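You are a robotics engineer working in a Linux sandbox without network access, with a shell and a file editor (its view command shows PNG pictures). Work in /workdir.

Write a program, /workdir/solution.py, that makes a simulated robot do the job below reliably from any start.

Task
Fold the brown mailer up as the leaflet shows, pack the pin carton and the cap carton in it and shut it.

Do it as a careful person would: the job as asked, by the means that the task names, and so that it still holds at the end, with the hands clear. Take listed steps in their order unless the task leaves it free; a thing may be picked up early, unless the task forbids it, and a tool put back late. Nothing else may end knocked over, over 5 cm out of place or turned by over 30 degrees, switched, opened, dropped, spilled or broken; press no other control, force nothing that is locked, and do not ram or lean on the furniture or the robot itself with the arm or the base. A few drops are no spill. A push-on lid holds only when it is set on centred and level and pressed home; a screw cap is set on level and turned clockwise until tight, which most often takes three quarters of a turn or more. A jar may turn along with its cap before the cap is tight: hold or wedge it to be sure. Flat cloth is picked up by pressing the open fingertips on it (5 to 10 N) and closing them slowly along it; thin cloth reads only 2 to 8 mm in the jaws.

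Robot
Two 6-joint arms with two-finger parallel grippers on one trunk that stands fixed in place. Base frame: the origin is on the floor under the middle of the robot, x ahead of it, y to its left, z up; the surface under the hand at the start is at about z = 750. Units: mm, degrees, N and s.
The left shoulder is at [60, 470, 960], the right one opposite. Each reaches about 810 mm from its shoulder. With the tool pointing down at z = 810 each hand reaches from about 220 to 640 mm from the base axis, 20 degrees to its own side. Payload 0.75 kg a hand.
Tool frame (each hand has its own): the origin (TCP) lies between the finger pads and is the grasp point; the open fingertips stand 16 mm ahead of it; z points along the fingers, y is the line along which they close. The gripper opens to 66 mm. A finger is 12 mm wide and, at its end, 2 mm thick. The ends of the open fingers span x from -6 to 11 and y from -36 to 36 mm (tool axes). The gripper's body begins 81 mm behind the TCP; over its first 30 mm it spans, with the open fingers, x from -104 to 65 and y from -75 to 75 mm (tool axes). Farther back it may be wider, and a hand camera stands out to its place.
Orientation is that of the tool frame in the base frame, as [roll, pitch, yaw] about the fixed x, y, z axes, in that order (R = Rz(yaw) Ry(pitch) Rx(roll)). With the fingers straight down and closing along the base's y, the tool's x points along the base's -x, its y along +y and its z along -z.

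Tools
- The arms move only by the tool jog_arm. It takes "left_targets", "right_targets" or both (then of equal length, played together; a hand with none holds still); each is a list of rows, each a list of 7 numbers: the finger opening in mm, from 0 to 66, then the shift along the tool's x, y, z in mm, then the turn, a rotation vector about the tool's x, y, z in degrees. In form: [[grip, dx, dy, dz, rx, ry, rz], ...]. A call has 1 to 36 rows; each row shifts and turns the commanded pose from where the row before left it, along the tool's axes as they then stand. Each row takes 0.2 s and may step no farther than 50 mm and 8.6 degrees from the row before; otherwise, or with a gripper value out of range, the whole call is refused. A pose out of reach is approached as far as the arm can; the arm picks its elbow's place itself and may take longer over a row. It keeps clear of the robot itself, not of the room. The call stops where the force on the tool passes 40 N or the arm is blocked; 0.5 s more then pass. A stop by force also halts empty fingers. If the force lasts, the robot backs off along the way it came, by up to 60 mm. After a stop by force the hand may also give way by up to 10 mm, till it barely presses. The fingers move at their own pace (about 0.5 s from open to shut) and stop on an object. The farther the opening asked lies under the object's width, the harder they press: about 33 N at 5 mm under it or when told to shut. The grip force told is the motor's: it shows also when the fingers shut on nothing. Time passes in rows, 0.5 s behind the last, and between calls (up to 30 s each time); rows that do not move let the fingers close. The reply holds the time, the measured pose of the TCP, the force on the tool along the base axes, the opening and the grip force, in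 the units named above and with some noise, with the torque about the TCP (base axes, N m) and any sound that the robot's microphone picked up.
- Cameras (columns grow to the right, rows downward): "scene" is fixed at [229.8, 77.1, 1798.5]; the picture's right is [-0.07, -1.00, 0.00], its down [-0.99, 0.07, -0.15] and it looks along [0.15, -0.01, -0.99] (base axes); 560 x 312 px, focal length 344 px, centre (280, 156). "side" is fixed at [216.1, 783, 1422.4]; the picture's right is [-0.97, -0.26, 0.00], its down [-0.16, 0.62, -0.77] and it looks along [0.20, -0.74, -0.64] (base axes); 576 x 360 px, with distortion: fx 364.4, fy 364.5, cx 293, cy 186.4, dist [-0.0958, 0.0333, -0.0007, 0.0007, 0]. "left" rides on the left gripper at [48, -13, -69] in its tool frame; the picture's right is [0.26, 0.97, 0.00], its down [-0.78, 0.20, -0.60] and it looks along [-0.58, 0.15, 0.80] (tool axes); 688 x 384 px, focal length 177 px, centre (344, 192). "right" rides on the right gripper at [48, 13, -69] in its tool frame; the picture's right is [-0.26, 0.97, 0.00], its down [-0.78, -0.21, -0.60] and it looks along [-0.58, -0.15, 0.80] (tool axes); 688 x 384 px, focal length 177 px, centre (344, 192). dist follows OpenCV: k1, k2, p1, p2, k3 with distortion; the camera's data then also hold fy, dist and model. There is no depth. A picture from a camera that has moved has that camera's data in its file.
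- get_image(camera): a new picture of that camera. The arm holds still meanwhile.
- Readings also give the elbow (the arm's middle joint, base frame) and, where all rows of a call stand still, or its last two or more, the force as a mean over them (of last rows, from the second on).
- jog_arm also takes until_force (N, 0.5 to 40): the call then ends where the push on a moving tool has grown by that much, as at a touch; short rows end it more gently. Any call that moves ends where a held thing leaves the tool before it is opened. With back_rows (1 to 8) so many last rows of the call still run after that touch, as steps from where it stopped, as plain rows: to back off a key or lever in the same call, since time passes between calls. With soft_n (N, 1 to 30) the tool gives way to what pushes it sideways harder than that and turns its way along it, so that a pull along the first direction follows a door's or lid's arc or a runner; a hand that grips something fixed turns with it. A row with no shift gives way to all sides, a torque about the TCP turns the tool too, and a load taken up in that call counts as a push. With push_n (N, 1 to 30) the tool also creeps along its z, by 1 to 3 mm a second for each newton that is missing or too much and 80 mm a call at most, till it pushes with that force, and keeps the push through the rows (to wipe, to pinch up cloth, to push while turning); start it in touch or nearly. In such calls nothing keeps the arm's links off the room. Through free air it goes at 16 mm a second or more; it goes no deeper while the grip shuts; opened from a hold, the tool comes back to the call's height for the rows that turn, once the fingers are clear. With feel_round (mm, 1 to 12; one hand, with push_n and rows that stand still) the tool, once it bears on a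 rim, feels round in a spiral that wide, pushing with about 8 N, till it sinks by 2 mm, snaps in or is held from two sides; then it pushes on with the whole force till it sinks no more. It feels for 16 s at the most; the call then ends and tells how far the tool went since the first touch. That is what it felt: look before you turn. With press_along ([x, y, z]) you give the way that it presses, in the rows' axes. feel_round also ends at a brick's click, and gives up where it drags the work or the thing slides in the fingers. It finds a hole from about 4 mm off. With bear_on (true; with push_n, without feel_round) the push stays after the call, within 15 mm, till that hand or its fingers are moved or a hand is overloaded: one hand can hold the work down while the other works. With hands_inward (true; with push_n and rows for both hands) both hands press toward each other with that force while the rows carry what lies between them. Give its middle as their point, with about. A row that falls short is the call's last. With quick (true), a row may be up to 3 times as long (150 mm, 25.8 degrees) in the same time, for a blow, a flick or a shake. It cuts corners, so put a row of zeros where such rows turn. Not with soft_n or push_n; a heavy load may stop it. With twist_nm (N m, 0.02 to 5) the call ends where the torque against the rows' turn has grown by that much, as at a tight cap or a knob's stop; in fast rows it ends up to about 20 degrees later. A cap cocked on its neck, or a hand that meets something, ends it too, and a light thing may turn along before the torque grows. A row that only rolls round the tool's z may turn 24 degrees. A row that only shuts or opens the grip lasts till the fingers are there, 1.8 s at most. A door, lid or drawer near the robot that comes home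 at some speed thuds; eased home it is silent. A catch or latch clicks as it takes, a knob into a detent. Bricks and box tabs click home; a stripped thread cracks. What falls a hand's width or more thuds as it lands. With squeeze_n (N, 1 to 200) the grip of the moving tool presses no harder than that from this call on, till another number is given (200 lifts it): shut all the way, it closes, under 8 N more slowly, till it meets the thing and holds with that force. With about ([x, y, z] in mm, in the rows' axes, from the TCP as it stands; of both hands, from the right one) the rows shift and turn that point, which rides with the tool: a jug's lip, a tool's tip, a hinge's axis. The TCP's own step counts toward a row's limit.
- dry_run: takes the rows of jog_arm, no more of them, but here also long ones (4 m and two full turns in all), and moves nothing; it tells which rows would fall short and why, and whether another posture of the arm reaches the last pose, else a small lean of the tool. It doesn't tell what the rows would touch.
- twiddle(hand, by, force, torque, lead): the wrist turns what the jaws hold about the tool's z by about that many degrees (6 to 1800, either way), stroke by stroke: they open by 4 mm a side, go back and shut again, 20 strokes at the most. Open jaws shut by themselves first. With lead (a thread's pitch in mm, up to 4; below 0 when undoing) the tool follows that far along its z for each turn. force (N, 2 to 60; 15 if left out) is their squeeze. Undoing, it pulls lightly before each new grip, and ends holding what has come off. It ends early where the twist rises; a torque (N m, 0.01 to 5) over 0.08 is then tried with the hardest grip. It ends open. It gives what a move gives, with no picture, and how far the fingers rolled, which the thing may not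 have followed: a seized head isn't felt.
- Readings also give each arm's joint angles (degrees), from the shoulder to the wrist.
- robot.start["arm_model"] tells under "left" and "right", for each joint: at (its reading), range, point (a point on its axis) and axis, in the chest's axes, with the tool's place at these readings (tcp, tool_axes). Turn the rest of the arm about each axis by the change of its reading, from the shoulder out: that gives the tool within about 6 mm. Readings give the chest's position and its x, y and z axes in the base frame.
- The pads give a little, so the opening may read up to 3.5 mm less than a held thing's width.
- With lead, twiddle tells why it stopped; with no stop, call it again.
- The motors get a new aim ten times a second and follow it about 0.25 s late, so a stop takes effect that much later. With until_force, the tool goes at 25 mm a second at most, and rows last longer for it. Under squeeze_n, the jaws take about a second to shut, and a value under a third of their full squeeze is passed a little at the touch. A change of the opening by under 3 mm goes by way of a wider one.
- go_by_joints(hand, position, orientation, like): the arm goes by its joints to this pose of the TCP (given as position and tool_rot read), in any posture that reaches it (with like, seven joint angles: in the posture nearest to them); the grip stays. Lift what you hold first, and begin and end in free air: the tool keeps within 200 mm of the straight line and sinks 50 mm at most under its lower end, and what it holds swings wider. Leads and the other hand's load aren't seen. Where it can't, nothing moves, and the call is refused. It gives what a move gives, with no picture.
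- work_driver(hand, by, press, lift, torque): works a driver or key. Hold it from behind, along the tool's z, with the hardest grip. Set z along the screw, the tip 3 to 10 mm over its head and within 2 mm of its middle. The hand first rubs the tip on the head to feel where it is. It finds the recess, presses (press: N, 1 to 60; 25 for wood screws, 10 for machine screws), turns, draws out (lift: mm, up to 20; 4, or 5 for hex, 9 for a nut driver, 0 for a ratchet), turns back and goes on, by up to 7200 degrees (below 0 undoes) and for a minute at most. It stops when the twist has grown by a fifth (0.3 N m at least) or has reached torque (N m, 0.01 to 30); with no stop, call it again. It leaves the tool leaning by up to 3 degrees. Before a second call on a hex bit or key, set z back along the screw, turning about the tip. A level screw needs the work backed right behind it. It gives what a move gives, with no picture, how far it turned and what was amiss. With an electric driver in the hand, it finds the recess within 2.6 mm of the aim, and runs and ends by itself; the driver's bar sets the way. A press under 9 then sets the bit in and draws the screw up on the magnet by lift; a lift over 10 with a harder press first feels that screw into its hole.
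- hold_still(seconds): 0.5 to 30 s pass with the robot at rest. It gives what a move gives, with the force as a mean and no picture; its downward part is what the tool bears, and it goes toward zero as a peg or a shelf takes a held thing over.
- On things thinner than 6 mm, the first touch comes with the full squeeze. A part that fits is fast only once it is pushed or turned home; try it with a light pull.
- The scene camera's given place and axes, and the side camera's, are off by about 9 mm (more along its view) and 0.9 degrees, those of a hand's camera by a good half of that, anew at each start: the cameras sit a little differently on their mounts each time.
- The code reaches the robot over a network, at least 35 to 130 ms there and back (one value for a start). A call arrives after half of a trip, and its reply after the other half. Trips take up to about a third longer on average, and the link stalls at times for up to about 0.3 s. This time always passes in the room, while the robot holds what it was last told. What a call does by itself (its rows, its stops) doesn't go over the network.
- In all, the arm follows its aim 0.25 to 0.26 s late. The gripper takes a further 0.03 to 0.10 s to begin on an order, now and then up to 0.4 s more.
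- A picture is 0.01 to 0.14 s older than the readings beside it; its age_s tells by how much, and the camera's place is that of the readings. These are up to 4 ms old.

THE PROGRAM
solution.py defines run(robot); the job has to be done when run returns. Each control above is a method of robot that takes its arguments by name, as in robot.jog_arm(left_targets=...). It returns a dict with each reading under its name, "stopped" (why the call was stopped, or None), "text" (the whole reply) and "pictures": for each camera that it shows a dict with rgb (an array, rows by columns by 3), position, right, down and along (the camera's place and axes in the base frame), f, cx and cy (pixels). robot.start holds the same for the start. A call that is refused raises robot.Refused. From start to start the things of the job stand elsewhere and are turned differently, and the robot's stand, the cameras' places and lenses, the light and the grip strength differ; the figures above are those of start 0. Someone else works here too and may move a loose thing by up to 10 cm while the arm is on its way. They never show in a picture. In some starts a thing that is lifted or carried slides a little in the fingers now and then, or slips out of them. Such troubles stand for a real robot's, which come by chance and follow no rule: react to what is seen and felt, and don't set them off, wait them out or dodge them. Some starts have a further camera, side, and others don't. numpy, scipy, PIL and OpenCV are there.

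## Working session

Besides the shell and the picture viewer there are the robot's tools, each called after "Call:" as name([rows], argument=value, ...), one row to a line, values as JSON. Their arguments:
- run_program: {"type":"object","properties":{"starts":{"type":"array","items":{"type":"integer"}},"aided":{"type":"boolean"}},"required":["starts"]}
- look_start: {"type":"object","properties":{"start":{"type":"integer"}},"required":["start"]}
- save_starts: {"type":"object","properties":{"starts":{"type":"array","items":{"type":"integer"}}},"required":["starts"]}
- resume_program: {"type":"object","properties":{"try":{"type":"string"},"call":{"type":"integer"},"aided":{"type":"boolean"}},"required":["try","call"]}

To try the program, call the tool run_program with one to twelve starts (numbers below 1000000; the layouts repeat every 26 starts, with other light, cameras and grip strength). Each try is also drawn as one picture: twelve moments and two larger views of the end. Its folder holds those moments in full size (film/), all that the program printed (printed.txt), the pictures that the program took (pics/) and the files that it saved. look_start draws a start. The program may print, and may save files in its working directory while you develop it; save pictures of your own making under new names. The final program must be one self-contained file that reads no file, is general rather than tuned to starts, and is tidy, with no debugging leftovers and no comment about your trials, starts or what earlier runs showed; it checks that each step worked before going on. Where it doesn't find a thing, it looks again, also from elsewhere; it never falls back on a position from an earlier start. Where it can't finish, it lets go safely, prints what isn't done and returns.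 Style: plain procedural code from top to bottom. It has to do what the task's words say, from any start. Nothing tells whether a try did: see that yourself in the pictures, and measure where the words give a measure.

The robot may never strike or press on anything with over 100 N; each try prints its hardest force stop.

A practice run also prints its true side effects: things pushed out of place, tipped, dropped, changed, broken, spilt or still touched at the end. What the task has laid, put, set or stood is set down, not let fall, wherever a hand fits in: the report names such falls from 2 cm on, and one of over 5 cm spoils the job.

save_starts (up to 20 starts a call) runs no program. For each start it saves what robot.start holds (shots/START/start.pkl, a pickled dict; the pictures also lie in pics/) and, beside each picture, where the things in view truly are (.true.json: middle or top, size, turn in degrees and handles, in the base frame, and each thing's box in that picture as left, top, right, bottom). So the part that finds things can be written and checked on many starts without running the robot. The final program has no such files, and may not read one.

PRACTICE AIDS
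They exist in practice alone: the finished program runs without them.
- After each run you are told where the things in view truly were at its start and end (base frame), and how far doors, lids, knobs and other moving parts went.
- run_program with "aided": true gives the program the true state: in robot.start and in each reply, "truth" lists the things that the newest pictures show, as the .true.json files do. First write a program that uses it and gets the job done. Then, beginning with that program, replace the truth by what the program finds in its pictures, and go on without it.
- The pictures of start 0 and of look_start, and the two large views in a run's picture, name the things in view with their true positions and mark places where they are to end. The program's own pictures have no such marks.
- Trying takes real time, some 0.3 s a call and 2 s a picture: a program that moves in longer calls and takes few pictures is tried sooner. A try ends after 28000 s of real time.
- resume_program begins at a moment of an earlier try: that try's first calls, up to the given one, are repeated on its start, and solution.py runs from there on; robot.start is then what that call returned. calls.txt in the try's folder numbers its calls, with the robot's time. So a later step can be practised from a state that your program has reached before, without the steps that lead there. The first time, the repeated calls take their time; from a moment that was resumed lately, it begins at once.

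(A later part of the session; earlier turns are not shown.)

```bash
cd /workdir; W=170 ./lg 64.10 3 4 | head -90
```

```text
115 LOC s (319.1 1.8 -6.0) sh0.97 {b=86} [-1 -2 2 y0] Lbe=-10 Lfe=1 Rbe=-10 Rlidw=10 b=86
117 LOC s (319.2 1.7 -6.0) sh0.97 {b=86} [-1 -2 2 y0] Lbe=-10 Rbe=-10 Rlidw=10
119 lid pinch l(58 58 106) e(-0.4 -0.2 -3.4) F(0 -1 0) g2.0 [-2 -1 2 y0] Lbe=-10 Lfe=1 Rbe=-10 Rlidw=10 b=86
120 slid l(57 60 107) e(-0.8 1.8 -3.2) F(1 -1 0) g2.0 [-4 2 2 y0] Lbe=-10 Lfe=1 Rbe=-10 Rlidw=10 b=85
122 LOC s (402.7 3.4 -0.1) sh0.99 {b=85} [-2 -1 1 y0] Lbe=-10 Lfe=1 Rlidw=10
124 LOC s (402.7 3.6 -0.2) sh0.98 {b=85} [-2 -2 1 y0] Lbe=-10 Lfe=1 Rlidw=10 b=84
128 hold l(19 69 5) e(-2.1 1.5 2.1) F(-4 2 21) [-2 -2 1 y0] Lbe=-10 Lfe=1 Rbe=-10 b=84
131 LOC s+r (403.2 3.8 -0.2) sh0.99 {b=86 Lbe=-10 Rbe=-10 Rw=10} [-2 -2 1 y0] Lbe=-10 Lfe=1 Rbe=-10 Rlidw=10 b=84
131 lean [26, 20, 14] [-2 -2 1 y0] Lbe=-10 Lfe=1 Rbe=-10 Rlidw=10 b=84
137 down r(-124 24 1) e(-3.1 0.4 0.9) F(-0 0 3) [-2 -3 1 y0] Lbe=-10 Lfe=1 Rbe=-10 b=84
138 edge r(-109 21 2) e(2.5 -3.2 0.6) F(-12 2 -0) [0 -2 1 y1] Lbe=-10 Lfe=1 Rbe=-10 b=84
139 lift r(-108 22 3) e(1.0 -1.7 -2.3) F(-7 5 -2) [2 -2 1 y1] Lbe=-10 Lfe=1 Rbe=-10 b=84 f=1
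140 peel 17.6 r(-64 10 45) e(25.0 -13.5 -1.1) F(0 1 -0) [2 -2 1 y2] Lbe=-9 Lfe=1 Rlidw=10 b=84
142 set r(-113 22 47) e(0.5 -1.5 0.4) F(0 1 0) [2 -2 1 y2] Lbe=-9 Lfe=1 Rbe=-9 b=84
143 LOC s (406.2 3.8 1.5) sh0.99 {b=85} [-1 -2 1 y0] Lbe=-9 Lfe=1 Rbe=-9 b=84
146 down r(-123 24 1) e(-2.6 -0.1 0.8) F(1 0 1) [-1 -2 1 y0] Lbe=-9 Lfe=1 Rbe=-9 b=84
147 edge r(-109 23 1) e(2.4 -1.5 0.3) F(-12 4 6) [0 -2 1 y0] Lbe=-9 Lfe=1 Rbe=-9 b=84
148 lift r(-108 21 3) e(0.8 -2.7 -1.8) F(-9 0 -1) [1 -2 1 y1] Lbe=-9 Lfe=1 Rbe=-9 b=84 f=2
149 peel 17.2 r(-65 10 44) e(24.0 -14.3 -1.5) F(1 4 -0) [2 -2 1 y1] Lbe=-9 Lfe=1 Rlidw=10 b=84
151 set r(-115 21 47) e(-1.4 -2.6 0.5) F(1 2 0) [2 -2 1 y1] Lbe=-9 Lfe=1 Rbe=-9 b=84
152 LOC s (408.9 4.2 3.0) sh0.99 {b=85} [-1 -2 1 y0] Lbe=-9 Lfe=1 Rbe=-9 b=84
155 down r(-121 23 1) e(-0.8 -1.1 1.0) F(-0 -1 3) [-1 -2 1 y0] Lbe=-9 Rbe=-9 b=84
156 edge r(-108 20 2) e(3.3 -3.8 0.3) F(-13 1 0) [1 -1 1 y1] Lbe=-9 Rbe=-9 b=84
157 lift r(-107 21 4) e(0.9 -3.2 -1.8) F(-10 -2 -1) [3 -1 1 y2] Lbe=-9 Rbe=-9 b=84 f=2
158 peel 16.5 r(-64 8 45) e(24.2 -16.0 -0.5) F(-1 -1 -1) [3 -1 1 y2] Lbe=-9 Rlidw=10 b=84
160 set r(-113 23 47) e(0.8 -0.6 0.3) F(1 0 0) [3 -1 1 y2] Lbe=-9 Rbe=-9 b=84
161 LOC s (413.0 5.0 5.1) sh0.98 {b=85} [-1 -2 1 y0] Lbe=-9 Rbe=-9 b=84
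164 low r(-112 26 1) e(-7.6 1.8 0.9) F(0 1 0) [-1 -2 1 y0] Lbe=-9 Rbe=-9 b=84
165 44 r(-82 21 35) e(3.4 -3.3 0.9) F(0 1 -1) g66.1 [-1 -2 1 y0] Lbe=-9 Rlidw=10 b=84
166 140 r(-0 6 23) e(13.9 -18.4 -6.2) F(-0 1 -0) [-1 -2 1 y0] Lbe=-9 Rbe=-9 Rlidw=10 b=84
168 front r(-82 -152 137) e(-2.3 -1.8 -2.5) F(-2 -1 -0) [-1 -2 1 y0] Lbe=-9 Rlidw=10 b=84
171 LOC s+r (413.5 5.2 5.1) sh0.98 {b=85 Lbe=-10 Rbe=-10 Rw=11} [-2 -2 1 y0] Lbe=-9 Rbe=-9 Rlidw=10 b=84
!! raise the front wall: the front wall does not stand
171  [-2 -2 1 y0] Lbe=-9 Rbe=-9 Rlidw=10 b=84
178 LOC s (414.6 4.7 5.4) sh0.99 {b=84} [-2 -2 1 y0] 
180 LOC s (414.6 4.8 5.4) sh0.99 {b=85} [-2 -2 1 y0] Lbe=-9
182 lid pinch l(64 59 108) e(1.2 0.7 -0.9) F(3 -1 -2) g1.7 [-2 -2 2 y1] Lbe=-9 Rbe=-9 Rlidw=10 b=83
183 slid l(65 59 109) e(1.7 1.4 -1.0) F(-1 -0 -0) g1.7 [-1 -2 2 y1] Lbe=-9 Rbe=-9 Rlidw=10 b=83
185 LOC s (405.4 0.3 0.7) sh0.98 {b=84} [-1 -2 1 y0] Lbe=-9
187 LOC s (405.4 0.4 0.7) sh0.98 {b=84} [-1 -2 1 y0] Lbe=-9 b=83
191 hold l(19 69 5) e(-1.8 2.3 2.2) F(-2 -2 19) [-1 -2 1 y0] Lbe=-9 Rbe=-9 b=83
194 LOC s+r (405.9 0.6 0.7) sh0.99 {b=84 Lbe=-10 Rbe=-10 Rw=11} [-2 -3 1 y0] Lbe=-9 Rbe=-9 Rlidw=10 b=83
194 lean [26, 20, 14] [-2 -3 1 y0] Lbe=-9 Rbe=-9 Rlidw=10 b=83
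200 down r(-122 25 1) e(-1.2 0.9 1.1) F(1 3 4) [-2 -3 1 y0] Lbe=-9 Rbe=-9 b=83
201 edge r(-108 23 1) e(2.9 -0.9 0.0) F(-13 2 4) [1 -2 1 y1] Lbe=-9 Rbe=-9 b=82
202 lift r(-108 24 4) e(0.7 -0.5 -1.6) F(-9 1 -1) [2 -2 1 y1] Lbe=-9 Rbe=-9 b=82 f=2
203 peel 16.6 r(-63 13 47) e(25.5 -10.6 0.7) F(0 1 -1) [2 -2 1 y1] Lbe=-9 Rlidw=10 b=82
205 set r(-113 26 45) e(0.4 1.6 -1.3) F(2 4 -1) [2 -2 1 y1] Lbe=-9 Rbe=-9 b=82
206 LOC s (409.4 0.6 2.5) sh0.99 {b=84} [-1 -2 1 y0] Lbe=-9 Rbe=-9 b=82
209 down r(-121 24 1) e(-1.0 -0.4 0.9) F(-1 -4 4) [-1 -2 1 y0] Lbe=-9 Rbe=-9 b=82
210 edge r(-109 22 2) e(2.1 -2.4 0.4) F(-12 -2 1) [0 -2 1 y1] Lbe=-9 Rbe=-9 b=82
211 lift r(-108 21 3) e(1.0 -3.1 -2.2) F(-9 -1 -1) [1 -2 1 y2] Lbe=-9 Rbe=-9 b=82 f=2
212 peel 16.3 r(-67 10 44) e(22.9 -13.7 -1.4) F(1 3 -1) [2 -2 1 y2] Lbe=-9 Rlidw=10 b=82
214 set r(-116 24 46) e(-2.0 0.4 -1.0) F(1 4 0) [2 -2 1 y2] Lbe=-9 Rbe=-9 b=82
215 LOC s (412.0 1.0 3.8) sh0.98 {b=84} [-1 -2 1 y0] Lbe=-9 Rbe=-9 b=82
218 down r(-123 23 1) e(-2.6 -0.7 1.0) F(-2 -2 6) [-1 -2 1 y0] Lbe=-9 Rbe=-9 b=82
219 edge r(-108 23 2) e(3.4 -0.9 0.3) F(-11 -0 1) [1 -1 1 y1] Lbe=-9 Rbe=-9 b=82
220 lift r(-107 22 3) e(0.9 -1.7 -2.0) F(-10 -1 0) [3 -1 1 y2] Lbe=-9 Rbe=-9 b=82 f=2
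221 peel 15.1 r(-64 10 47) e(23.8 -13.8 1.1) F(-2 -4 0) [3 -1 1 y2] Lbe=-9 Rlidw=10 b=82
223 set r(-114 23 46) e(-0.5 -1.4 -1.0) F(0 3 -1) [3 -1 1 y2] Lbe=-9 Rbe=-9 b=82
224 LOC s (416.3 1.7 5.9) sh0.98 {b=84} [-1 -2 1 y0] Lbe=-9 Rbe=-9 b=82
227 low r(-111 27 2) e(-6.9 3.2 1.1) F(-2 -2 2) [-1 -2 1 y0] Lbe=-9 Rbe=-9 b=82
228 44 r(-82 21 34) e(3.3 -3.1 0.4) F(-1 -1 -0) g66.1 [-1 -2 1 y0] Lbe=-9 Rlidw=10 b=82
229 140 r(-1 7 23) e(12.9 -16.9 -6.8) F(-1 -1 0) [-1 -2 1 y0] Lbe=-9 Rbe=-9 Rlidw=10 b=82
231 front r(-82 -151 139) e(-1.6 -1.1 -1.4) F(-1 -1 -0) [-1 -2 1 y0] Lbe=-9 Rlidw=10 b=82
234 LOC s+r (417.0 1.9 5.9) sh0.99 {b=84 Lbe=-10 Rbe=-10 Rw=10} [-2 -2 1 y0] Lbe=-9 Rbe=-9 Rlidw=10 b=82
!! raise the front wall: the front wall does not stand
234  [-2 -2 1 y0] Lbe=-9 Rbe=-9 Rlidw=10 b=82
241 LOC s (416.6 2.4 6.1) sh0.99 {b=84} [-2 -2 1 y0] 
243 LOC s (416.6 2.4 6.1) sh0.99 {b=84} [-2 -2 1 y0] Lbe=-9
245 lid pinch l(66 58 109) e(0.5 -0.3 0.3) F(2 -0 -1) g1.9 [-2 -3 2 y1] Lbe=-9 Rbe=-9 Rlidw=10 b=82
246 slid l(65 58 109) e(0.1 0.4 -0.5) F(-2 1 -0) g1.9 [-3 -2 2 y1] Lbe=-9 Rbe=-9 Rlidw=10 b=81
248 LOC s (403.5 0.1 0.7) sh0.98 {b=83 lid=-2} [-2 -2 1 y0] Lbe=-9
250 LOC s (403.5 0.2 0.7) sh0.98 {b=83 lid=-2} [-2 -2 1 y0] Lbe=-9 b=81
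254 hold l(19 70 5) e(-2.0 3.3 2.2) F(-4 4 22) [-2 -2 1 y0] Lbe=-9 Rbe=-9 b=81
257 LOC s+r (404.0 0.1 0.7) sh0.98 {b=83 Lbe=-10 Rbe=-10 Rw=10} [-2 -2 1 y0] Lbe=-9 Rbe=-9 Rlidw=10 b=81
257 lean [26, 20, 14] [-2 -2 1 y0] Lbe=-9 Rbe=-9 Rlidw=10 b=81
263 down r(-123 24 1) e(-2.1 -0.5 1.0) F(-1 -3 3) [-2 -2 1 y0] Lbe=-9 Rbe=-9 b=81
264 edge r(-109 22 2) e(2.5 -1.8 0.3) F(-11 -1 1) [0 -2 1 y1] Lbe=-9 Rbe=-9 b=81
265 lift r(-108 23 3) e(1.3 -0.6 -2.4) F(-7 3 -1) [2 -2 1 y1] Lbe=-9 Rbe=-9 b=81 f=1
266 peel 16.0 r(-65 11 46) e(24.4 -12.7 0.4) F(-1 -2 0) [2 -2 1 y2] Lbe=-9 Rlidw=10 b=81
268 set r(-113 24 45) e(0.7 -0.2 -1.0) F(1 1 -1) [2 -2 1 y2] Lbe=-9 Rbe=-9 b=81
269 LOC s (407.6 -0.1 2.5) sh0.98 {b=83} [-2 -2 1 y0] Lbe=-9 Rbe=-9 b=81
272 down r(-122 24 1) e(-1.5 -0.0 1.1) F(-1 -3 4) [-2 -2 1 y0] Lbe=-9 Rbe=-9 b=81
273 edge r(-110 23 1) e(1.6 -1.0 0.1) F(-12 1 2) [-1 -2 1 y0] Lbe=-9 Rbe=-9 b=81
274 lift r(-109 22 2) e(0.6 -1.9 -3.6) F(-9 2 -1) [0 -2 1 y0] Lbe=-9 Rbe=-9 b=81 f=1
275 peel 17.8 r(-65 10 45) e(25.2 -14.3 -1.3) F(-1 -1 -1) [0 -2 1 y1] Lbe=-9 Rlidw=10 b=81
277 set r(-113 24 45) e(0.7 0.1 -1.1) F(-1 -0 -0) [0 -2 1 y1] Lbe=-9 Rbe=-9 b=81
278 LOC s (409.6 0.1 3.6) sh0.99 {b=83 lid=-2} [-2 -2 1 y0] Lbe=-9 Rbe=-9 b=81
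281 down r(-121 24 1) e(-0.7 -0.2 0.9) F(-1 -4 6) [-2 -2 1 y0] Lbe=-9 Rbe=-9 b=81
```

```bash
cd /workdir; for s in 7 10 13 17 20 22 101 102 106 109 116 119; do echo "-- $s: wing: $(./lg 64.$s 2 3 | grep -E ' (edge|peel)' | sed -E 's/^[0-9]+ (edge|peel [-0-9.]+) r\(([-0-9 ]+)\) e\(([-0-9. ]+)\).*(Rlidw=[-0-9]+).*/\1 \3 \4/; s/^[0-9]+ (edge|peel [-0-9.]+) r\(([-0-9 ]+)\) e\(([-0-9. ]+)\).*/\1 \3/' | head -8 | tr '\n' '|')"; done; for s in 7 13 20 22 101 102; do echo "-- $s: side: $(./lg 64.$s 6 8 | grep -E ' (edge|peel)' | sed -E 's/^[0-9]+ (edge|peel [-0-9.]+) ([rl])\(([-0-9 ]+)\) e\(([-0-9. ]+)\).*/\2\1 \4/' | head -12 | tr '\n' '|')"; done
```

```text
-- 7: wing: edge 1.2 2.7 -0.1|peel 1.7 -2.8 9.8 6.5 Rlidw=58|
-- 10: wing: edge -3.0 4.0 -0.3|peel 2.2 -5.2 10.3 6.3 Rlidw=60|
-- 13: wing: edge -2.7 3.6 -0.3|peel 15.7 -21.2 27.5 3.6 Rlidw=24|edge -29.4 40.5 2.6 Rlidw=38|peel 20.1 -21.4 20.0 -9.0 Rlidw=66|
-- 17: wing: edge -2.3 4.1 0.6|peel 2.1 -4.6 11.8 7.9 Rlidw=60|
-- 20: wing: edge -2.1 2.3 -0.1|peel 12.5 -18.8 26.5 7.1 Rlidw=26|
-- 22: wing: edge -1.0 4.3 0.2|peel 2.2 -2.8 10.2 6.1 Rlidw=56|
-- 101: wing: edge 0.8 4.5 0.9 Rlidw=1|peel 14.6 -19.1 30.7 8.1 Rlidw=27|edge -22.6 42.2 5.5 Rlidw=43|peel 18.9 -19.8 20.6 -6.8 Rlidw=70|
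-- 102: wing: edge 0.0 3.4 0.5|peel 13.2 -21.0 26.6 6.2 Rlidw=24|edge -26.9 37.3 4.4 Rlidw=38|peel 17.8 -22.4 17.5 -8.2 Rlidw=64|
-- 106: wing: edge -2.1 2.9 0.4|peel 15.9 -20.7 32.8 8.1 Rlidw=28|edge -28.1 43.8 5.7 Rlidw=45|peel 19.7 -21.2 23.2 -5.7 Rlidw=76|edge -31.5 46.6 3.7 Rlidw=56|peel 20.2 -22.2 24.3 -5.3 Rlidw=82|edge -29.9 47.7 3.6 Rlidw=61|peel 19.5 -18.5 28.9 -0.1 Rlidw=90|
-- 109: wing: edge -1.3 3.0 0.6|peel 1.3 -1.8 8.7 6.1 Rlidw=58|
-- 116: wing: edge 0.1 2.7 -0.0|peel 17.2 -21.8 32.3 6.0 Rlidw=25|edge -28.7 42.3 3.9 Rlidw=43|peel 21.8 -21.6 21.0 -10.4 Rlidw=71|
-- 119: wing: edge -1.4 3.8 0.2|peel 16.7 -22.7 29.4 4.0 Rlidw=26|edge -28.1 43.6 5.0 Rlidw=44|peel 21.0 -23.5 22.6 -7.9 Rlidw=72|edge -28.7 44.6 3.5 Rlidw=50|peel 20.5 -21.8 22.5 -7.3 Rlidw=80|
-- 7: side: ledge -8.7 -12.1 1.1|lpeel 6.2 -7.6 -7.3 -1.8|ledge -10.2 -13.2 1.8|lpeel 7.0 -7.5 -7.7 -2.5|redge -4.3 2.6 0.3|rpeel 0.4 -3.1 2.1 1.3|redge -13.2 14.3 1.5|rpeel 6.1 -8.7 7.3 -1.6|
-- 13: side: ledge -2.9 -2.5 0.5|lpeel 4.6 -7.2 -4.5 -2.1|ledge -9.7 -11.9 2.0|lpeel 4.8 -7.6 -4.0 -2.8|redge -4.9 2.3 0.2|rpeel 5.3 -8.1 5.7 -2.1|redge -11.2 12.4 1.8|rpeel 4.3 -9.4 5.3 -1.0|
-- 20: side: ledge -3.7 -2.1 1.3|lpeel 0.4 -4.2 -3.2 2.3|ledge -11.1 -15.3 4.5|lpeel 4.7 -10.2 -7.3 0.2|redge -1.4 2.1 0.2|rpeel 0.2 -0.9 0.1 -0.2|redge -11.2 16.5 1.6|rpeel 6.9 -8.7 6.7 -3.2|
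-- 22: side: ledge -1.9 -4.0 0.4|lpeel 5.2 -5.9 -5.4 -2.1|ledge -8.2 -8.6 0.6|lpeel 5.0 -6.8 -5.2 -2.1|redge 1.5 -0.0 0.2|rpeel 2.6 -2.3 3.2 -0.6|redge -6.8 12.0 0.6|rpeel 8.2 -7.8 7.1 -4.6|redge -9.4 16.5 1.8|rpeel 6.6 -7.8 8.4 -1.4|redge -10.9 15.6 1.4|rpeel 5.7 -7.5 7.8 -0.6|
-- 101: side: ledge -2.5 -4.1 0.1|lpeel 0.8 -0.7 -4.0 2.5|ledge -10.6 -16.1 2.3|lpeel 5.8 -6.8 -8.9 0.2|ledge -12.5 -14.8 0.8|lpeel 5.9 -7.8 -7.4 -1.3|ledge -10.0 -16.9 3.1|lpeel 6.1 -7.5 -8.4 -0.6|ledge -10.8 -15.1 2.2|lpeel 5.6 -7.2 -8.3 0.0|ledge -12.7 -16.8 2.1|lpeel 6.4 -8.0 -8.8 -0.7|
-- 102: side: ledge -2.7 -4.9 -0.2|lpeel 4.4 -6.7 -3.9 -2.4|ledge -9.1 -9.9 1.2|lpeel 4.5 -6.8 -4.0 -2.5|redge -2.0 2.6 -0.1|rpeel 6.2 -8.5 6.5 -2.5|redge -10.4 13.2 0.4|rpeel 5.8 -9.2 6.2 -2.2|redge -12.3 15.1 0.9|rpeel 6.3 -8.2 7.5 -1.7|redge -9.7 12.6 1.6|rpeel 5.4 -7.8 6.3 -1.7|
```

```bash
cd /workdir; W=190 ./lg 64.13 7 99 'Lout|Ltop|Lin|Lbe|Lfe' | head -70
```

```text
333 LOC s (380.6 0.5 0.9) sh0.85 {b=84 f=89 lid=3 tuck=2} [-4 0 1 y0] Llidw=1 b=86 f=89
335 LOC s (380.1 0.7 1.1) sh0.86 {b=84 f=89 lid=3 tuck=3} [-3 -1 1 y0] Llidw=1 Rfe=86 Rlidw=13 b=86 f=89
338 clamp l(-53 24 26) e(-0.1 -1.0 2.2) F(1 -2 0) g2.2 [-3 -2 4 y0 t3] Llidw=1 Rbe=84 Rfe=86 b=86 f=89
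339 press l(-54 26 26) e(-0.7 0.0 1.6) F(1 -2 16) g2.0 [-3 -1 6 y0 t5] Llidw=1 Rbe=84 Rfe=86 b=86 f=89
343 LOC s+r (380.5 -0.2 0.7) sh0.72 {b=85 f=88 Lw=3 Rbe=85 Rfe=85 Rw=16 tuck=3} [-4 1 2 y0] Llidw=1 Rbe=84 Rfe=86 b=86 f=89
346 prop r(50 -102 121) e(2.5 -2.2 -1.0) F(1 -0 0) [-4 1 2 y0] Rbe=84 Rfe=86 Rlidw=25 b=87 f=89 lid=2
348 nudged r(96 -214 112) e(1.2 -4.2 -1.5) F(1 -1 -1) [-4 1 2 y-1] Llidw=1 Rbe=84 Rfe=86 Rlidw=21 b=87 f=89 lid=2
352 down r(-27 -222 1) e(-1.2 -2.0 1.2) F(-2 -2 5) [-4 1 2 y-1] Rbe=84 Rfe=86 b=87 f=89
353 edge r(-31 -209 2) e(-4.9 2.3 0.2) F(-0 -6 1) [-4 1 2 y-1] Rbe=84 Rfe=86 Rout=2 b=87 f=89
354 lift r(-35 -196 8) e(-9.3 12.3 2.0) F(0 0 -0) [-4 1 2 y-1] Rbe=84 Rfe=86 Rin=4 Rout=7 Rtop=4 b=87 f=89
355 peel 5.3 r(-34 -183 43) e(-8.1 5.7 -2.1) F(1 -1 0) [-4 1 1 y-1] Rbe=84 Rfe=86 Rin=9 Rlidw=21 Rout=19 Rtop=10 f=89
357 set r(-25 -215 47) e(0.6 -1.6 0.9) F(1 1 -0) [-4 2 2 y-1] Rfe=86 Rlidw=21 Rout=4 b=87 f=89
360 down r(-27 -223 1) e(-0.5 -2.6 1.1) F(-1 0 4) [-4 2 2 y-1] Rbe=84 Rfe=86 Rout=4 b=87 f=89
361 edge r(-37 -199 3) e(-11.2 12.4 1.8) F(-0 -1 0) [-4 2 2 y-1] Rbe=84 Rfe=86 Rout=7 b=87 f=89
362 lift r(-36 -194 9) e(-10.2 13.3 3.3) F(-1 0 -2) [-4 2 2 y-1] Rbe=84 Rfe=86 Rin=2 Rout=10 Rtop=2 b=87 f=89
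363 peel 4.3 r(-35 -182 44) e(-9.4 5.3 -1.0) F(-2 -2 -3) [-4 2 2 y-1] Rbe=84 Rfe=86 Rin=8 Rlidw=21 Rout=21 Rtop=8 f=89
365 set r(-26 -213 48) e(0.5 0.1 1.6) F(2 0 -1) [-4 2 2 y-1] Rfe=86 Rlidw=21 Rout=6 b=87 f=89
367 low r(-0 -206 2) e(-0.2 -5.1 1.3) F(-2 -3 1) [-4 2 2 y-1] Rfe=86 Rout=6 b=87 f=89 lid=1
369 over r(25 -74 71) e(23.9 -22.6 4.4) F(1 -12 4) [7 13 1 y6] Rbe=96 Rfe=112 Rin=-5 Rlidw=90 Rout=91 Rtop=9 f=88
372 comb r(28 -73 68) e(24.8 -18.9 14.5) F(-3 -14 14) [7 14 1 y6] Rbe=97 Rfe=116 Rin=-8 Rlidw=84 Rout=91 Rtop=7 f=88
!! roll the right side wall over: stopped in row 5 (right hand): the force on the tool passed its limit at 43 N (the readings are from after the stop); the commanded pose is now the measured
373  [14 16 2 y4] Rbe=92 Rfe=97 Rlidw=89 Rout=91 Rtop=5 f=89
382 LOC s (405.3 83.8 -3.8) sh0.65 {b=82 f=88} [-4 0 1 y0] Llidw=1
384 LOC s (405.0 84.0 -3.8) sh0.64 {b=82 f=88} [-4 0 1 y0] Llidw=1 Rfe=86 Rlidw=50 b=82 f=89 lid=-1
387 clamp l(-54 26 24) e(-0.9 0.2 -0.2) F(-1 0 0) g1.9 [-5 0 3 y0 t2] Llidw=1 Rbe=84 Rfe=86 Rout=50 b=82 f=88 lid=-1
389 press l(-53 27 24) e(0.1 1.5 -0.0) F(-0 -2 15) g2.1 [-2 1 5 y0 t4] Llidw=1 Rbe=84 Rfe=86 Rout=50 b=82 f=88 lid=-1
393 LOC s+r (380.8 1.1 -0.7) sh0.41 {b=83 f=87 Lw=3 Rbe=85 Rfe=85 Rin=40 Rout=55 Rtop=35 Rw=17} [-5 0 2 y1] Llidw=1 Rbe=84 Rfe=86 Rout=50 b=82 f=88 lid=-1
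!! roll the right side wall over: the mailer is not seen as it should be
393  [-5 0 2 y1] Llidw=1 Rbe=84 Rfe=86 Rout=50 b=82 f=88 lid=-1
400 LOC s (382.4 0.7 -0.7) sh0.50 {b=84 f=87} [-6 0 1 y1] Rin=1 Rtop=3
402 LOC s (382.6 0.9 -0.6) sh0.57 {b=84 f=87} [-7 0 1 y1] Llidw=1 Rfe=86 Rlidw=50 b=82 f=89 lid=-1
405 clamp l(-53 26 24) e(-0.1 0.5 0.1) F(-0 -1 -1) g1.7 [-4 -1 3 y0 t2] Llidw=1 Rbe=84 Rfe=86 Rout=50 b=82 f=88
406 press l(-54 26 24) e(-1.3 0.9 0.0) F(0 -2 16) g2.0 [-4 -1 5 y0 t4] Llidw=1 Rbe=84 Rfe=86 Rout=50 b=82 f=88
410 LOC s+r (383.7 0.5 -1.3) sh0.39 {b=84 f=86 Lw=2 Rbe=85 Rfe=85 Rin=40 Rout=55 Rtop=35 Rw=19} [-5 0 1 y0] Llidw=1 Rbe=84 Rfe=86 Rout=50 b=82 f=88
!! roll the right side wall over: the mailer is not seen as it should be
410  [-5 0 1 y0] Llidw=1 Rbe=84 Rfe=86 Rout=50 b=82 f=88
GAVE UP 8 roll the right side wall over
```

```bash
cd /workdir; W=190 ./lg 64.22 7 8 'Lout|Ltop|Lin|Lbe|Lfe' | grep -vE ' (down|edge|lift|set) ' | head -50; echo; W=190 ./lg 64.102 6 8 'XXX' | grep -vE ' (down|edge|lift|set) ' | head -80
```

```text
339 LOC s (378.9 -1.5 0.8) sh0.98 {b=84 f=88 lid=4} [3 -1 1 y0] b=86 f=89 lid=2
341 LOC s (378.9 -1.4 0.9) sh0.97 {b=84 f=87 lid=4} [3 -1 1 y0] Rfe=86 Rlidw=15 b=86 f=89 lid=2
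344 clamp l(-54 27 24) e(-0.5 1.0 0.2) F(-1 0 -0) g2.0 [4 -1 3 y0 t2] Rbe=84 Rfe=86 b=86 f=88 lid=2
345 press l(-54 26 24) e(-1.0 0.7 -0.5) F(4 -6 13) g2.1 [4 -2 5 y0 t3] Rbe=84 Rfe=86 b=86 f=88 lid=2
349 LOC s+r (379.8 -2.1 0.3) sh0.78 {b=85 f=88 lid=3 Rbe=85 Rfe=85 Rw=15} [3 0 1 y0] Rbe=84 Rfe=86 b=86 f=88 lid=2
352 prop r(50 -104 119) e(2.8 -4.4 -2.8) F(-1 -1 -1) [3 0 2 y0] Rbe=84 Rfe=86 Rlidw=20 b=88 f=88 lid=3
354 nudged r(95 -212 110) e(0.6 -2.5 -3.5) F(4 0 -1) [3 0 1 y0] Rbe=84 Rfe=86 Rlidw=15 b=88 f=88 lid=3
361 peel 2.6 r(-28 -188 44) e(-2.3 3.2 -0.6) F(-0 -2 1) [3 1 2 y0] Rbe=84 Rfe=86 Rin=29 Rlidw=15 Rout=8 Rtop=10 f=89
369 peel 8.2 r(-34 -180 40) e(-7.8 7.1 -4.6) F(-0 -1 -1) [3 1 2 y-1] Rbe=84 Rfe=86 Rin=25 Rlidw=15 Rout=13 Rtop=8 f=89
373 low r(4 -208 2) e(4.0 -7.0 0.3) F(-1 -1 1) [3 1 2 y-1] Rfe=86 Rin=13 b=88 f=89 lid=3
375 over r(28 -76 67) e(26.6 -24.5 0.6) F(3 -13 2) [13 12 2 y6] Rbe=97 Rfe=115 Rin=-13 Rlidw=76 Rout=91 Rtop=4 f=89
378 comb r(31 -73 68) e(27.3 -18.9 14.5) F(-4 -16 19) [14 14 1 y7] Rbe=97 Rfe=117 Rin=-11 Rlidw=85 Rout=91 Rtop=10 f=89
!! roll the right side wall over: stopped in row 4 (right hand): the force on the tool passed its limit at 45 N (the readings are from after the stop); the commanded pose is now the measured
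379  [20 17 2 y5] Rbe=92 Rfe=99 Rin=-4 Rlidw=87 Rout=91 Rtop=7 f=89
388 LOC s (404.6 79.2 -2.8) sh0.74 {b=81 f=87} [2 1 1 y0]
390 LOC s (404.7 78.8 -2.8) sh0.75 {b=81 f=87} [2 1 1 y0] Rfe=87 Rlidw=47 b=81 f=89 lid=-1
393 clamp l(-53 26 24) e(-0.1 0.0 -0.3) F(1 -1 -0) g1.9 [4 0 4 y1 t2] Rbe=84 Rfe=87 Rout=50 b=81 f=88
395 press l(-52 26 24) e(1.1 0.7 -0.4) F(-0 -3 15) g2.0 [6 1 5 y0 t3] Rbe=84 Rfe=87 Rout=50 b=82 f=88
399 LOC s+r (380.9 0.7 -0.2) sh0.55 {b=81 f=88 Rbe=85 Rfe=85 Rin=40 Rout=55 Rtop=35 Rw=17} [3 0 1 y0] Rbe=84 Rfe=87 Rout=50 b=82 f=88
402 prop r(50 -103 120) e(2.6 -3.0 -1.9) F(2 -0 -0) [3 0 2 y0] Rbe=84 Rin=2 Rlidw=48 Rtop=8 b=82 f=88
404 nudged r(96 -210 111) e(1.2 0.1 -2.9) F(3 -0 0) [3 0 1 y-1] Rbe=84 Rfe=87 Rin=2 Rlidw=47 b=82 f=88
411 peel 6.6 r(-34 -179 43) e(-7.8 8.4 -1.4) F(1 1 -1) [3 0 2 y-1] Rbe=84 Rfe=87 Rin=3 Rlidw=47 Rout=68 Rtop=8 f=88
419 peel 5.7 r(-33 -180 44) e(-7.5 7.8 -0.6) F(-0 -1 -1) [2 1 1 y-1] Rbe=84 Rfe=87 Rin=3 Rlidw=47 Rout=68 Rtop=8 f=88
423 low r(1 -204 2) e(1.2 -3.1 1.0) F(-3 -1 -0) [2 1 2 y-1] Rbe=84 Rfe=87 Rin=2 Rout=50 Rtop=8 b=82 f=88
425 over r(6 -54 72) e(4.9 -2.3 4.9) F(-0 -1 3) [4 2 1 y0] Rbe=90 Rfe=90 Rin=17 Rlidw=101 Rout=90 Rtop=62 f=88
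428 lost r(8 -72 49) e(2.2 -0.0 4.6) F(0 -1 2) g39.7 [4 2 2 y0] Rbe=90 Rfe=89 Rin=22 Rlidw=75 Rout=89 Rtop=83 f=88
430 comb r(6 -55 58) e(2.5 -0.4 4.5) F(-1 -1 3) [5 2 1 y-1] Rbe=90 Rfe=89 Rin=21 Rlidw=75 Rout=88 Rtop=85 f=88
431 comb r(10 -61 46) e(4.0 -1.2 4.1) F(0 -1 2) [5 3 2 y-1] Rbe=89 Rfe=89 Rin=53 Rlidw=75 Rout=88 Rtop=85 f=88
432 comb r(11 -68 38) e(3.2 -0.7 4.3) F(1 2 1) [5 3 1 y-1] Rbe=89 Rfe=89 Rin=70 Rlidw=75 Rout=89 Rtop=89 f=88
434 pinch r(14 -81 27) e(3.3 -3.8 2.9) F(-1 -3 6) g8.1 [6 5 1 y0] Rbe=90 Rfe=90 Rin=111 Rlidw=75 Rout=90 Rtop=69 f=88
435 out r(14 -81 28) e(3.1 2.0 3.7) F(3 3 2) g8.8 [6 5 2 y0] Rbe=90 Rfe=90 Rin=116 Rlidw=75 Rout=90 Rtop=64 f=88
436 in r(12 -83 26) e(0.7 1.7 2.5) F(0 1 -3) g9.1 [5 4 2 y-1] Rbe=90 Rfe=90 Rin=102 Rlidw=75 Rout=90 Rtop=78 f=88
437 out r(11 -81 28) e(0.3 1.5 4.3) F(1 3 1) g10.6 [5 4 2 y-1] Rbe=90 Rfe=90 Rin=119 Rlidw=75 Rout=90 Rtop=59 f=88
   # 438 heard: click
438 in r(12 -83 26) e(0.8 1.5 2.5) F(-1 -3 -1) g10.0 [5 4 2 y-1] Rbe=90 Rfe=90 Rin=100 Rlidw=75 Rout=90 Rtop=81 f=89
439 locked r(-15 -151 128) e(-0.2 -0.8 -1.6) F(0 0 -1) [5 4 2 y-1] Rfe=90 Rin=106 Rlidw=75 Rout=90 Rtop=73 b=84 f=89
442 LOC s+r (383.0 2.7 -0.9) sh0.74 {b=83 f=89 Rbe=85 Rfe=85 Rin=98 Rout=88 Rtop=82 Rw=18} [3 2 2 y0] Rfe=90 Rin=106 Rout=90 Rtop=73 b=84 f=89 lid=-1

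273 LOC s+l (379.0 2.8 0.6) sh0.86 {b=79 f=89 Lbe=85 Lfe=85 lid=7 Rbe=85 Rfe=85 Rw=13} [-5 -1 2 y0] Lbe=83 Lfe=84 Rbe=86 Rfe=85 Rlidw=13 b=79 f=90 lid=6
276 prop l(48 101 121) e(0.6 0.7 -1.1) F(1 -1 -0) [-5 -1 2 y0] Lbe=83 Lfe=84 Rbe=86 Rfe=85 Rlidw=13 b=92 f=90 lid=6
278 nudged l(94 212 113) e(-0.3 1.8 -1.0) F(-2 1 0) [-5 -1 2 y0] Lbe=83 Lfe=84 Rbe=86 Rfe=85 Rlidw=13 b=86 f=90 lid=6
!! roll the left side wall over: stopped in row 7 (left hand): the force on the tool passed its limit at 40 N (the readings are from after the stop); the commanded pose is now the measured o
283  [-6 1 2 y2] Lbe=83 Lfe=84 Rbe=86 Rfe=85 b=85 f=89 lid=6
292 LOC s (377.8 4.1 3.2) sh0.82 {b=86 f=89 lid=5} [-5 0 1 y0] 
294 LOC s (377.3 4.3 3.1) sh0.82 {b=86 f=89 lid=5} [-4 0 1 y0] Lfe=84 Rbe=86 Rfe=85 Rlidw=13 b=85 f=85 lid=6
297 clamp r(-53 -25 25) e(0.1 0.3 0.8) F(2 2 -2) g2.0 [-4 0 2 y0] Lbe=83 Lfe=84 Rbe=86 Rfe=85 Rlidw=13 b=85 f=86 lid=6
298 press r(-54 -26 25) e(-0.7 -0.3 0.6) F(0 4 14) g1.9 [-5 0 2 y0] Lbe=83 Lfe=84 Rbe=86 Rfe=85 Rlidw=13 b=85 f=84 lid=6
302 LOC s+l (377.5 4.6 3.7) sh0.84 {b=85 f=88 Lbe=85 Lfe=85 lid=6 Rbe=85 Rfe=85 Rw=13} [-6 0 2 y0] Lbe=83 Lfe=84 Rbe=86 Rfe=85 Rlidw=13 b=85 f=88 lid=6
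309 peel 4.4 l(-33 184 41) e(-6.7 -3.9 -2.4) F(-1 2 -0) [-5 -2 2 y0] Lbe=83 Lfe=84 Lin=10 Lout=17 Ltop=10 Rbe=86 Rfe=85 b=85 f=89 lid=6
317 peel 4.5 l(-33 183 41) e(-6.8 -4.0 -2.5) F(-1 3 -1) [-5 -2 2 y0] Lbe=83 Lfe=84 Lin=8 Lout=19 Ltop=9 Rbe=86 Rfe=85 b=85 f=89 lid=6
321 low l(-2 205 -0) e(-1.7 4.4 -1.5) F(-2 4 2) [-5 -2 2 y0] Lbe=83 Lfe=84 Lout=4 Rbe=86 Rfe=85 b=85 f=89 lid=6
323 over l(4 53 72) e(2.9 0.9 5.3) F(-0 1 2) [-4 -4 1 y-1] Lbe=90 Lfe=90 Lin=11 Lout=90 Ltop=61 Rbe=86 Rfe=85 b=83 f=89 lid=6
326 comb l(4 53 58) e(0.8 -1.2 4.7) F(-1 1 1) [-4 -4 1 y-1] Lbe=89 Lfe=89 Lin=11 Lout=87 Ltop=90 Rbe=86 Rfe=85 b=83 f=89 lid=6
327 comb l(6 55 48) e(0.5 -4.9 7.0) F(-1 -1 2) [-4 -4 1 y-1] Lbe=89 Lfe=89 Lin=35 Lout=88 Ltop=92 Rbe=86 Rfe=85 b=84 f=89 lid=6
328 comb l(6 62 39) e(-1.4 -4.9 5.4) F(-0 -2 0) [-4 -4 1 y-1] Lbe=89 Lfe=89 Lin=64 Lout=89 Ltop=92 Rbe=86 Rfe=85 b=84 f=89 lid=6
330 pinch l(10 74 28) e(-1.1 -3.7 4.4) F(-1 0 3) g16.9 [-4 -4 1 y-1] Lbe=89 Lfe=89 Lin=84 Lout=90 Ltop=82 Rbe=86 Rfe=85 b=84 f=89 lid=6
331 out l(10 77 29) e(-1.0 -5.6 5.0) F(1 -3 3) g9.4 [-4 -4 2 y-1] Lbe=90 Lfe=90 Lin=110 Lout=90 Ltop=70 Rbe=86 Rfe=85 b=84 f=89 lid=6
   # 332 heard: click
332 in l(10 78 28) e(-1.3 -6.1 4.1) F(-1 -2 -0) g9.3 [-4 -3 2 y0] Lbe=90 Lfe=90 Lin=100 Lout=90 Ltop=80 Rbe=86 Rfe=85 b=84 f=89 lid=6
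333 locked l(-12 150 129) e(2.6 0.4 -0.9) F(1 0 -0) [-4 -3 2 y0] Lfe=89 Lin=99 Lout=90 Ltop=80 Rbe=86 Rfe=85 b=84 f=89 lid=6
336 LOC s+l (378.4 1.2 4.2) sh0.76 {b=83 f=89 Lbe=85 Lfe=85 Lin=98 Lout=88 Ltop=82 lid=7 Rbe=85 Rfe=85 Rw=14} [-4 0 2 y0] Lbe=89 Lfe=89 Lin=99 Lout=90 Ltop=80 Rbe=86 Rfe=85 b=84 f=89 lid=6
== mark s7 call 336
339 LOC s (378.1 4.7 3.4) sh0.88 {b=84 f=89 lid=6} [-4 -1 1 y0] Lbe=89 Lfe=89 Lin=99 Lout=90 Ltop=80 lid=6
341 LOC s (378.1 4.5 3.4) sh0.81 {b=84 f=89 lid=6} [-4 -1 1 y0] Lbe=89 Lfe=89 Lin=99 Lout=90 Ltop=80 Rfe=85 b=84 f=89 lid=6
344 clamp l(-54 25 26) e(-0.8 -0.5 1.9) F(-1 0 -0) g1.8 [-4 -1 4 y0 t2] Lbe=89 Lfe=89 Lin=99 Lout=90 Ltop=80 Rbe=86 Rfe=85 b=84 f=88 lid=5
345 press l(-55 25 26) e(-1.6 -0.7 1.8) F(1 -2 16) g2.2 [-5 -1 5 y0 t4] Lbe=89 Lfe=89 Lin=99 Lout=90 Ltop=80 Rbe=86 Rfe=85 b=84 f=88 lid=5
349 LOC s+r (377.4 3.5 3.5) sh0.77 {b=83 f=89 Lbe=85 Lfe=85 Lin=98 Lout=90 Ltop=82 lid=7 Rbe=85 Rfe=85 Rw=15} [-3 1 2 y-1] Lbe=89 Lfe=89 Lin=99 Lout=90 Ltop=80 Rbe=86 Rfe=85 b=84 f=88 lid=5
352 prop r(49 -102 121) e(2.2 -1.7 -0.7) F(3 1 -1) [-3 1 2 y-1] Lbe=89 Lfe=89 Lin=99 Lout=90 Ltop=80 Rbe=86 Rfe=85 Rlidw=21 b=86 f=88 lid=6
354 nudged r(96 -212 113) e(1.1 -2.0 -1.2) F(2 -1 -1) [-3 1 2 y-1] Lbe=89 Lfe=89 Lin=99 Lout=90 Ltop=80 Rbe=86 Rfe=85 Rlidw=18 b=86 f=88 lid=6
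361 peel 6.2 r(-34 -182 43) e(-8.5 6.5 -2.5) F(-1 -2 -1) [-4 2 1 y-2] Lbe=89 Lfe=89 Lin=99 Lout=90 Ltop=80 Rbe=86 Rfe=85 Rin=10 Rlidw=18 Rout=18 Rtop=11 f=89
369 peel 5.8 r(-35 -181 44) e(-9.2 6.2 -2.2) F(-1 -1 -1) [-3 3 2 y-2] Lbe=89 Lfe=89 Lin=99 Lout=90 Ltop=80 Rbe=86 Rfe=85 Rin=8 Rlidw=18 Rout=21 Rtop=9 f=89
373 low r(-0 -207 3) e(-0.1 -6.0 1.6) F(-2 -1 1) [-3 3 2 y-2] Lbe=89 Lfe=89 Lin=99 Lout=90 Ltop=80 Rfe=85 Rout=6 b=86 f=89 lid=6
375 over r(24 -77 68) e(22.7 -25.1 1.6) F(1 -11 3) [5 12 1 y4] Lbe=90 Lfe=89 Lin=99 Lout=90 Ltop=80 Rbe=96 Rfe=110 Rin=-10 Rlidw=74 Rout=91 f=89
378 comb r(28 -73 69) e(24.9 -19.1 15.5) F(-4 -16 14) g40.0 [7 14 1 y6] Lbe=90 Lfe=89 Lin=99 Lout=90 Ltop=80 Rbe=98 Rfe=117 Rin=-8 Rlidw=84 Rout=91 Rtop=7 f=89
!! roll the right side wall over: stopped in row 5 (right hand): the force on the tool passed its limit at 45 N (the readings are from after the stop); the commanded pose is now the measured
379  [11 16 2 y6] Lbe=90 Lfe=89 Lin=99 Lout=90 Ltop=80 Rbe=90 Rfe=93 Rin=2 Rlidw=89 Rout=90 Rtop=5 f=89
388 LOC s (397.1 90.4 -0.3) sh0.56 {b=80 f=89 lid=3} [-4 -1 1 y0] Lbe=90 Lfe=89 Lin=99 Lout=90 Ltop=80
390 LOC s (396.6 90.4 -0.4) sh0.51 {b=81 f=89 lid=2} [-4 -1 1 y0] Lbe=90 Lfe=89 Lin=99 Lout=90 Ltop=80 Rlidw=48 b=82 f=89
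393 clamp l(-53 25 25) e(-0.3 -0.2 0.4) F(-0 0 0) g2.0 [-5 -1 3 y-1 t2] Lbe=90 Lfe=89 Lin=99 Lout=90 Ltop=80 Rbe=86 Rfe=85 Rout=50 b=82 f=88
395 press l(-54 27 24) e(-1.2 1.6 0.1) F(1 -4 14) g2.2 [-5 0 6 y-1 t5] Lbe=90 Lfe=89 Lin=99 Lout=90 Ltop=80 Rbe=86 Rfe=85 Rout=50 b=82 f=88
399 LOC s+r (377.5 0.1 -1.2) sh0.55 {b=81 f=91 Lbe=85 Lfe=85 Lin=98 Lout=90 Ltop=82 Rbe=85 Rfe=85 Rin=40 Rout=55 Rtop=35 Rw=19} [-3 0 2 y0] Lbe=90 Lfe=89 Lin=99 Lout=90 Ltop=80 Rbe=86 Rfe=85
402 prop r(48 -102 121) e(1.1 -2.1 -0.9) F(-0 -1 -1) [-3 0 2 y0] Lbe=90 Lfe=89 Lin=99 Lout=90 Ltop=80 Rbe=86 Rin=1 Rlidw=48 Rout=50 Rtop=2 b=82 f=88
404 nudged r(97 -212 113) e(2.1 -1.8 -1.2) F(1 -0 -2) [-3 0 2 y0] Lbe=90 Lfe=89 Lin=99 Lout=90 Ltop=80 Rbe=86 Rfe=85 Rin=1 Rlidw=48 b=82 f=88
411 peel 6.3 r(-34 -180 44) e(-8.2 7.5 -1.7) F(1 1 -1) [-3 0 2 y0] Lbe=90 Lfe=89 Lin=99 Lout=90 Ltop=80 Rbe=86 Rfe=87 Rin=2 Rlidw=48 Rout=70 Rtop=3 f=88
419 peel 5.4 r(-34 -181 44) e(-7.8 6.3 -1.7) F(-2 -2 -1) [-3 0 2 y0] Lbe=90 Lfe=89 Lin=99 Lout=90 Ltop=80 Rbe=86 Rfe=87 Rin=2 Rlidw=48 Rout=70 Rtop=3 f=88
423 low r(5 -209 3) e(4.7 -7.7 1.8) F(-2 -22 21) [-3 0 2 y0] Lbe=90 Lfe=89 Lin=99 Lout=90 Ltop=80 Rbe=86 Rfe=85 Rin=1 Rout=50 Rtop=2 b=82 f=88
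425 over r(23 -65 74) e(21.8 -13.5 7.2) F(1 -7 4) [5 10 1 y6] Lbe=90 Lfe=89 Lin=99 Lout=90 Ltop=80 Rbe=96 Rfe=111 Rin=7 Rlidw=155 Rout=91 Rtop=45 f=88
428 comb r(13 -55 62) e(9.6 -1.1 8.0) F(2 -1 5) [4 8 1 y5] Lbe=89 Lfe=89 Lin=99 Lout=90 Ltop=80 Rbe=92 Rfe=93 Rin=17 Rlidw=82 Rout=90 Rtop=86 f=88
429 comb r(7 -57 46) e(1.2 3.3 4.8) F(-1 1 2) g31.1 [4 8 1 y5] Lbe=89 Lfe=89 Lin=99 Lout=90 Ltop=80 Rbe=89 Rfe=89 Rin=52 Rlidw=82 Rout=89 Rtop=90 f=88
430 comb r(6 -61 37) e(-2.0 5.9 3.3) F(-1 1 2) [4 8 1 y4] Lbe=89 Lfe=89 Lin=99 Lout=90 Ltop=80 Rbe=89 Rfe=89 Rin=70 Rlidw=82 Rout=89 Rtop=90 f=88
432 pinch r(10 -73 28) e(-1.5 4.3 3.8) F(-2 -2 5) g17.7 [4 7 1 y4] Lbe=89 Lfe=89 Lin=99 Lout=90 Ltop=80 Rbe=89 Rfe=89 Rin=84 Rlidw=82 Rout=89 Rtop=82 f=88
433 out r(10 -77 28) e(-1.5 5.8 4.1) F(-2 2 2) g9.5 [4 7 1 y4] Lbe=89 Lfe=89 Lin=99 Lout=90 Ltop=80 Rbe=90 Rfe=90 Rin=111 Rlidw=82 Rout=90 Rtop=69 f=88
434 in r(8 -78 30) e(-3.3 6.7 6.3) F(-4 -4 6) g9.5 [3 7 4 y4 t2] Lbe=89 Lfe=89 Lin=99 Lout=90 Ltop=80 Rbe=90 Rfe=90 Rin=106 Rlidw=82 Rout=90 Rtop=74 f=88
435 out r(9 -77 29) e(-2.4 6.1 4.9) F(-0 3 3) g11.2 [3 7 2 y4] Lbe=89 Lfe=89 Lin=99 Lout=90 Ltop=80 Rbe=90 Rfe=90 Rin=113 Rlidw=82 Rout=90 Rtop=66 f=88
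436 in r(8 -78 31) e(-3.1 6.4 7.4) F(-5 -8 8) g10.1 [4 7 5 y4 t3] Lbe=89 Lfe=89 Lin=99 Lout=90 Ltop=80 Rbe=90 Rfe=90 Rin=105 Rlidw=82 Rout=90 Rtop=76 f=89
437 out r(10 -76 29) e(-1.3 6.8 5.2) F(-3 3 6) g12.3 [4 7 2 y4] Lbe=89 Lfe=89 Lin=99 Lout=90 Ltop=80 Rbe=90 Rfe=90 Rin=113 Rlidw=82 Rout=90 Rtop=64 f=88
   # 438 heard: click
438 in r(8 -78 34) e(-2.9 6.4 9.8) F(-5 -9 9) g10.8 [4 7 6 y3 t4] Lbe=89 Lfe=89 Lin=99 Lout=90 Ltop=80 Rbe=90 Rfe=90 Rin=102 Rlidw=82 Rout=90 Rtop=79 f=89
439 locked r(-15 -151 129) e(0.4 -0.7 -0.6) F(0 2 -1) [4 7 2 y3] Lbe=89 Lfe=89 Lin=99 Lout=90 Ltop=80 Rfe=89 Rin=101 Rlidw=82 Rout=90 Rtop=78 b=83 f=89
442 LOC s+r (386.2 7.6 1.3) sh0.65 {b=84 f=88 Lbe=85 Lfe=85 Lin=98 Lout=90 Ltop=82 Rbe=85 Rfe=85 Rin=98 Rout=88 Rtop=82 Rw=23} [-5 -1 2 y1] Lbe=89 Lfe=89 Lin=99 Lout=90 Ltop=80 Rfe=89 Rin=10
```

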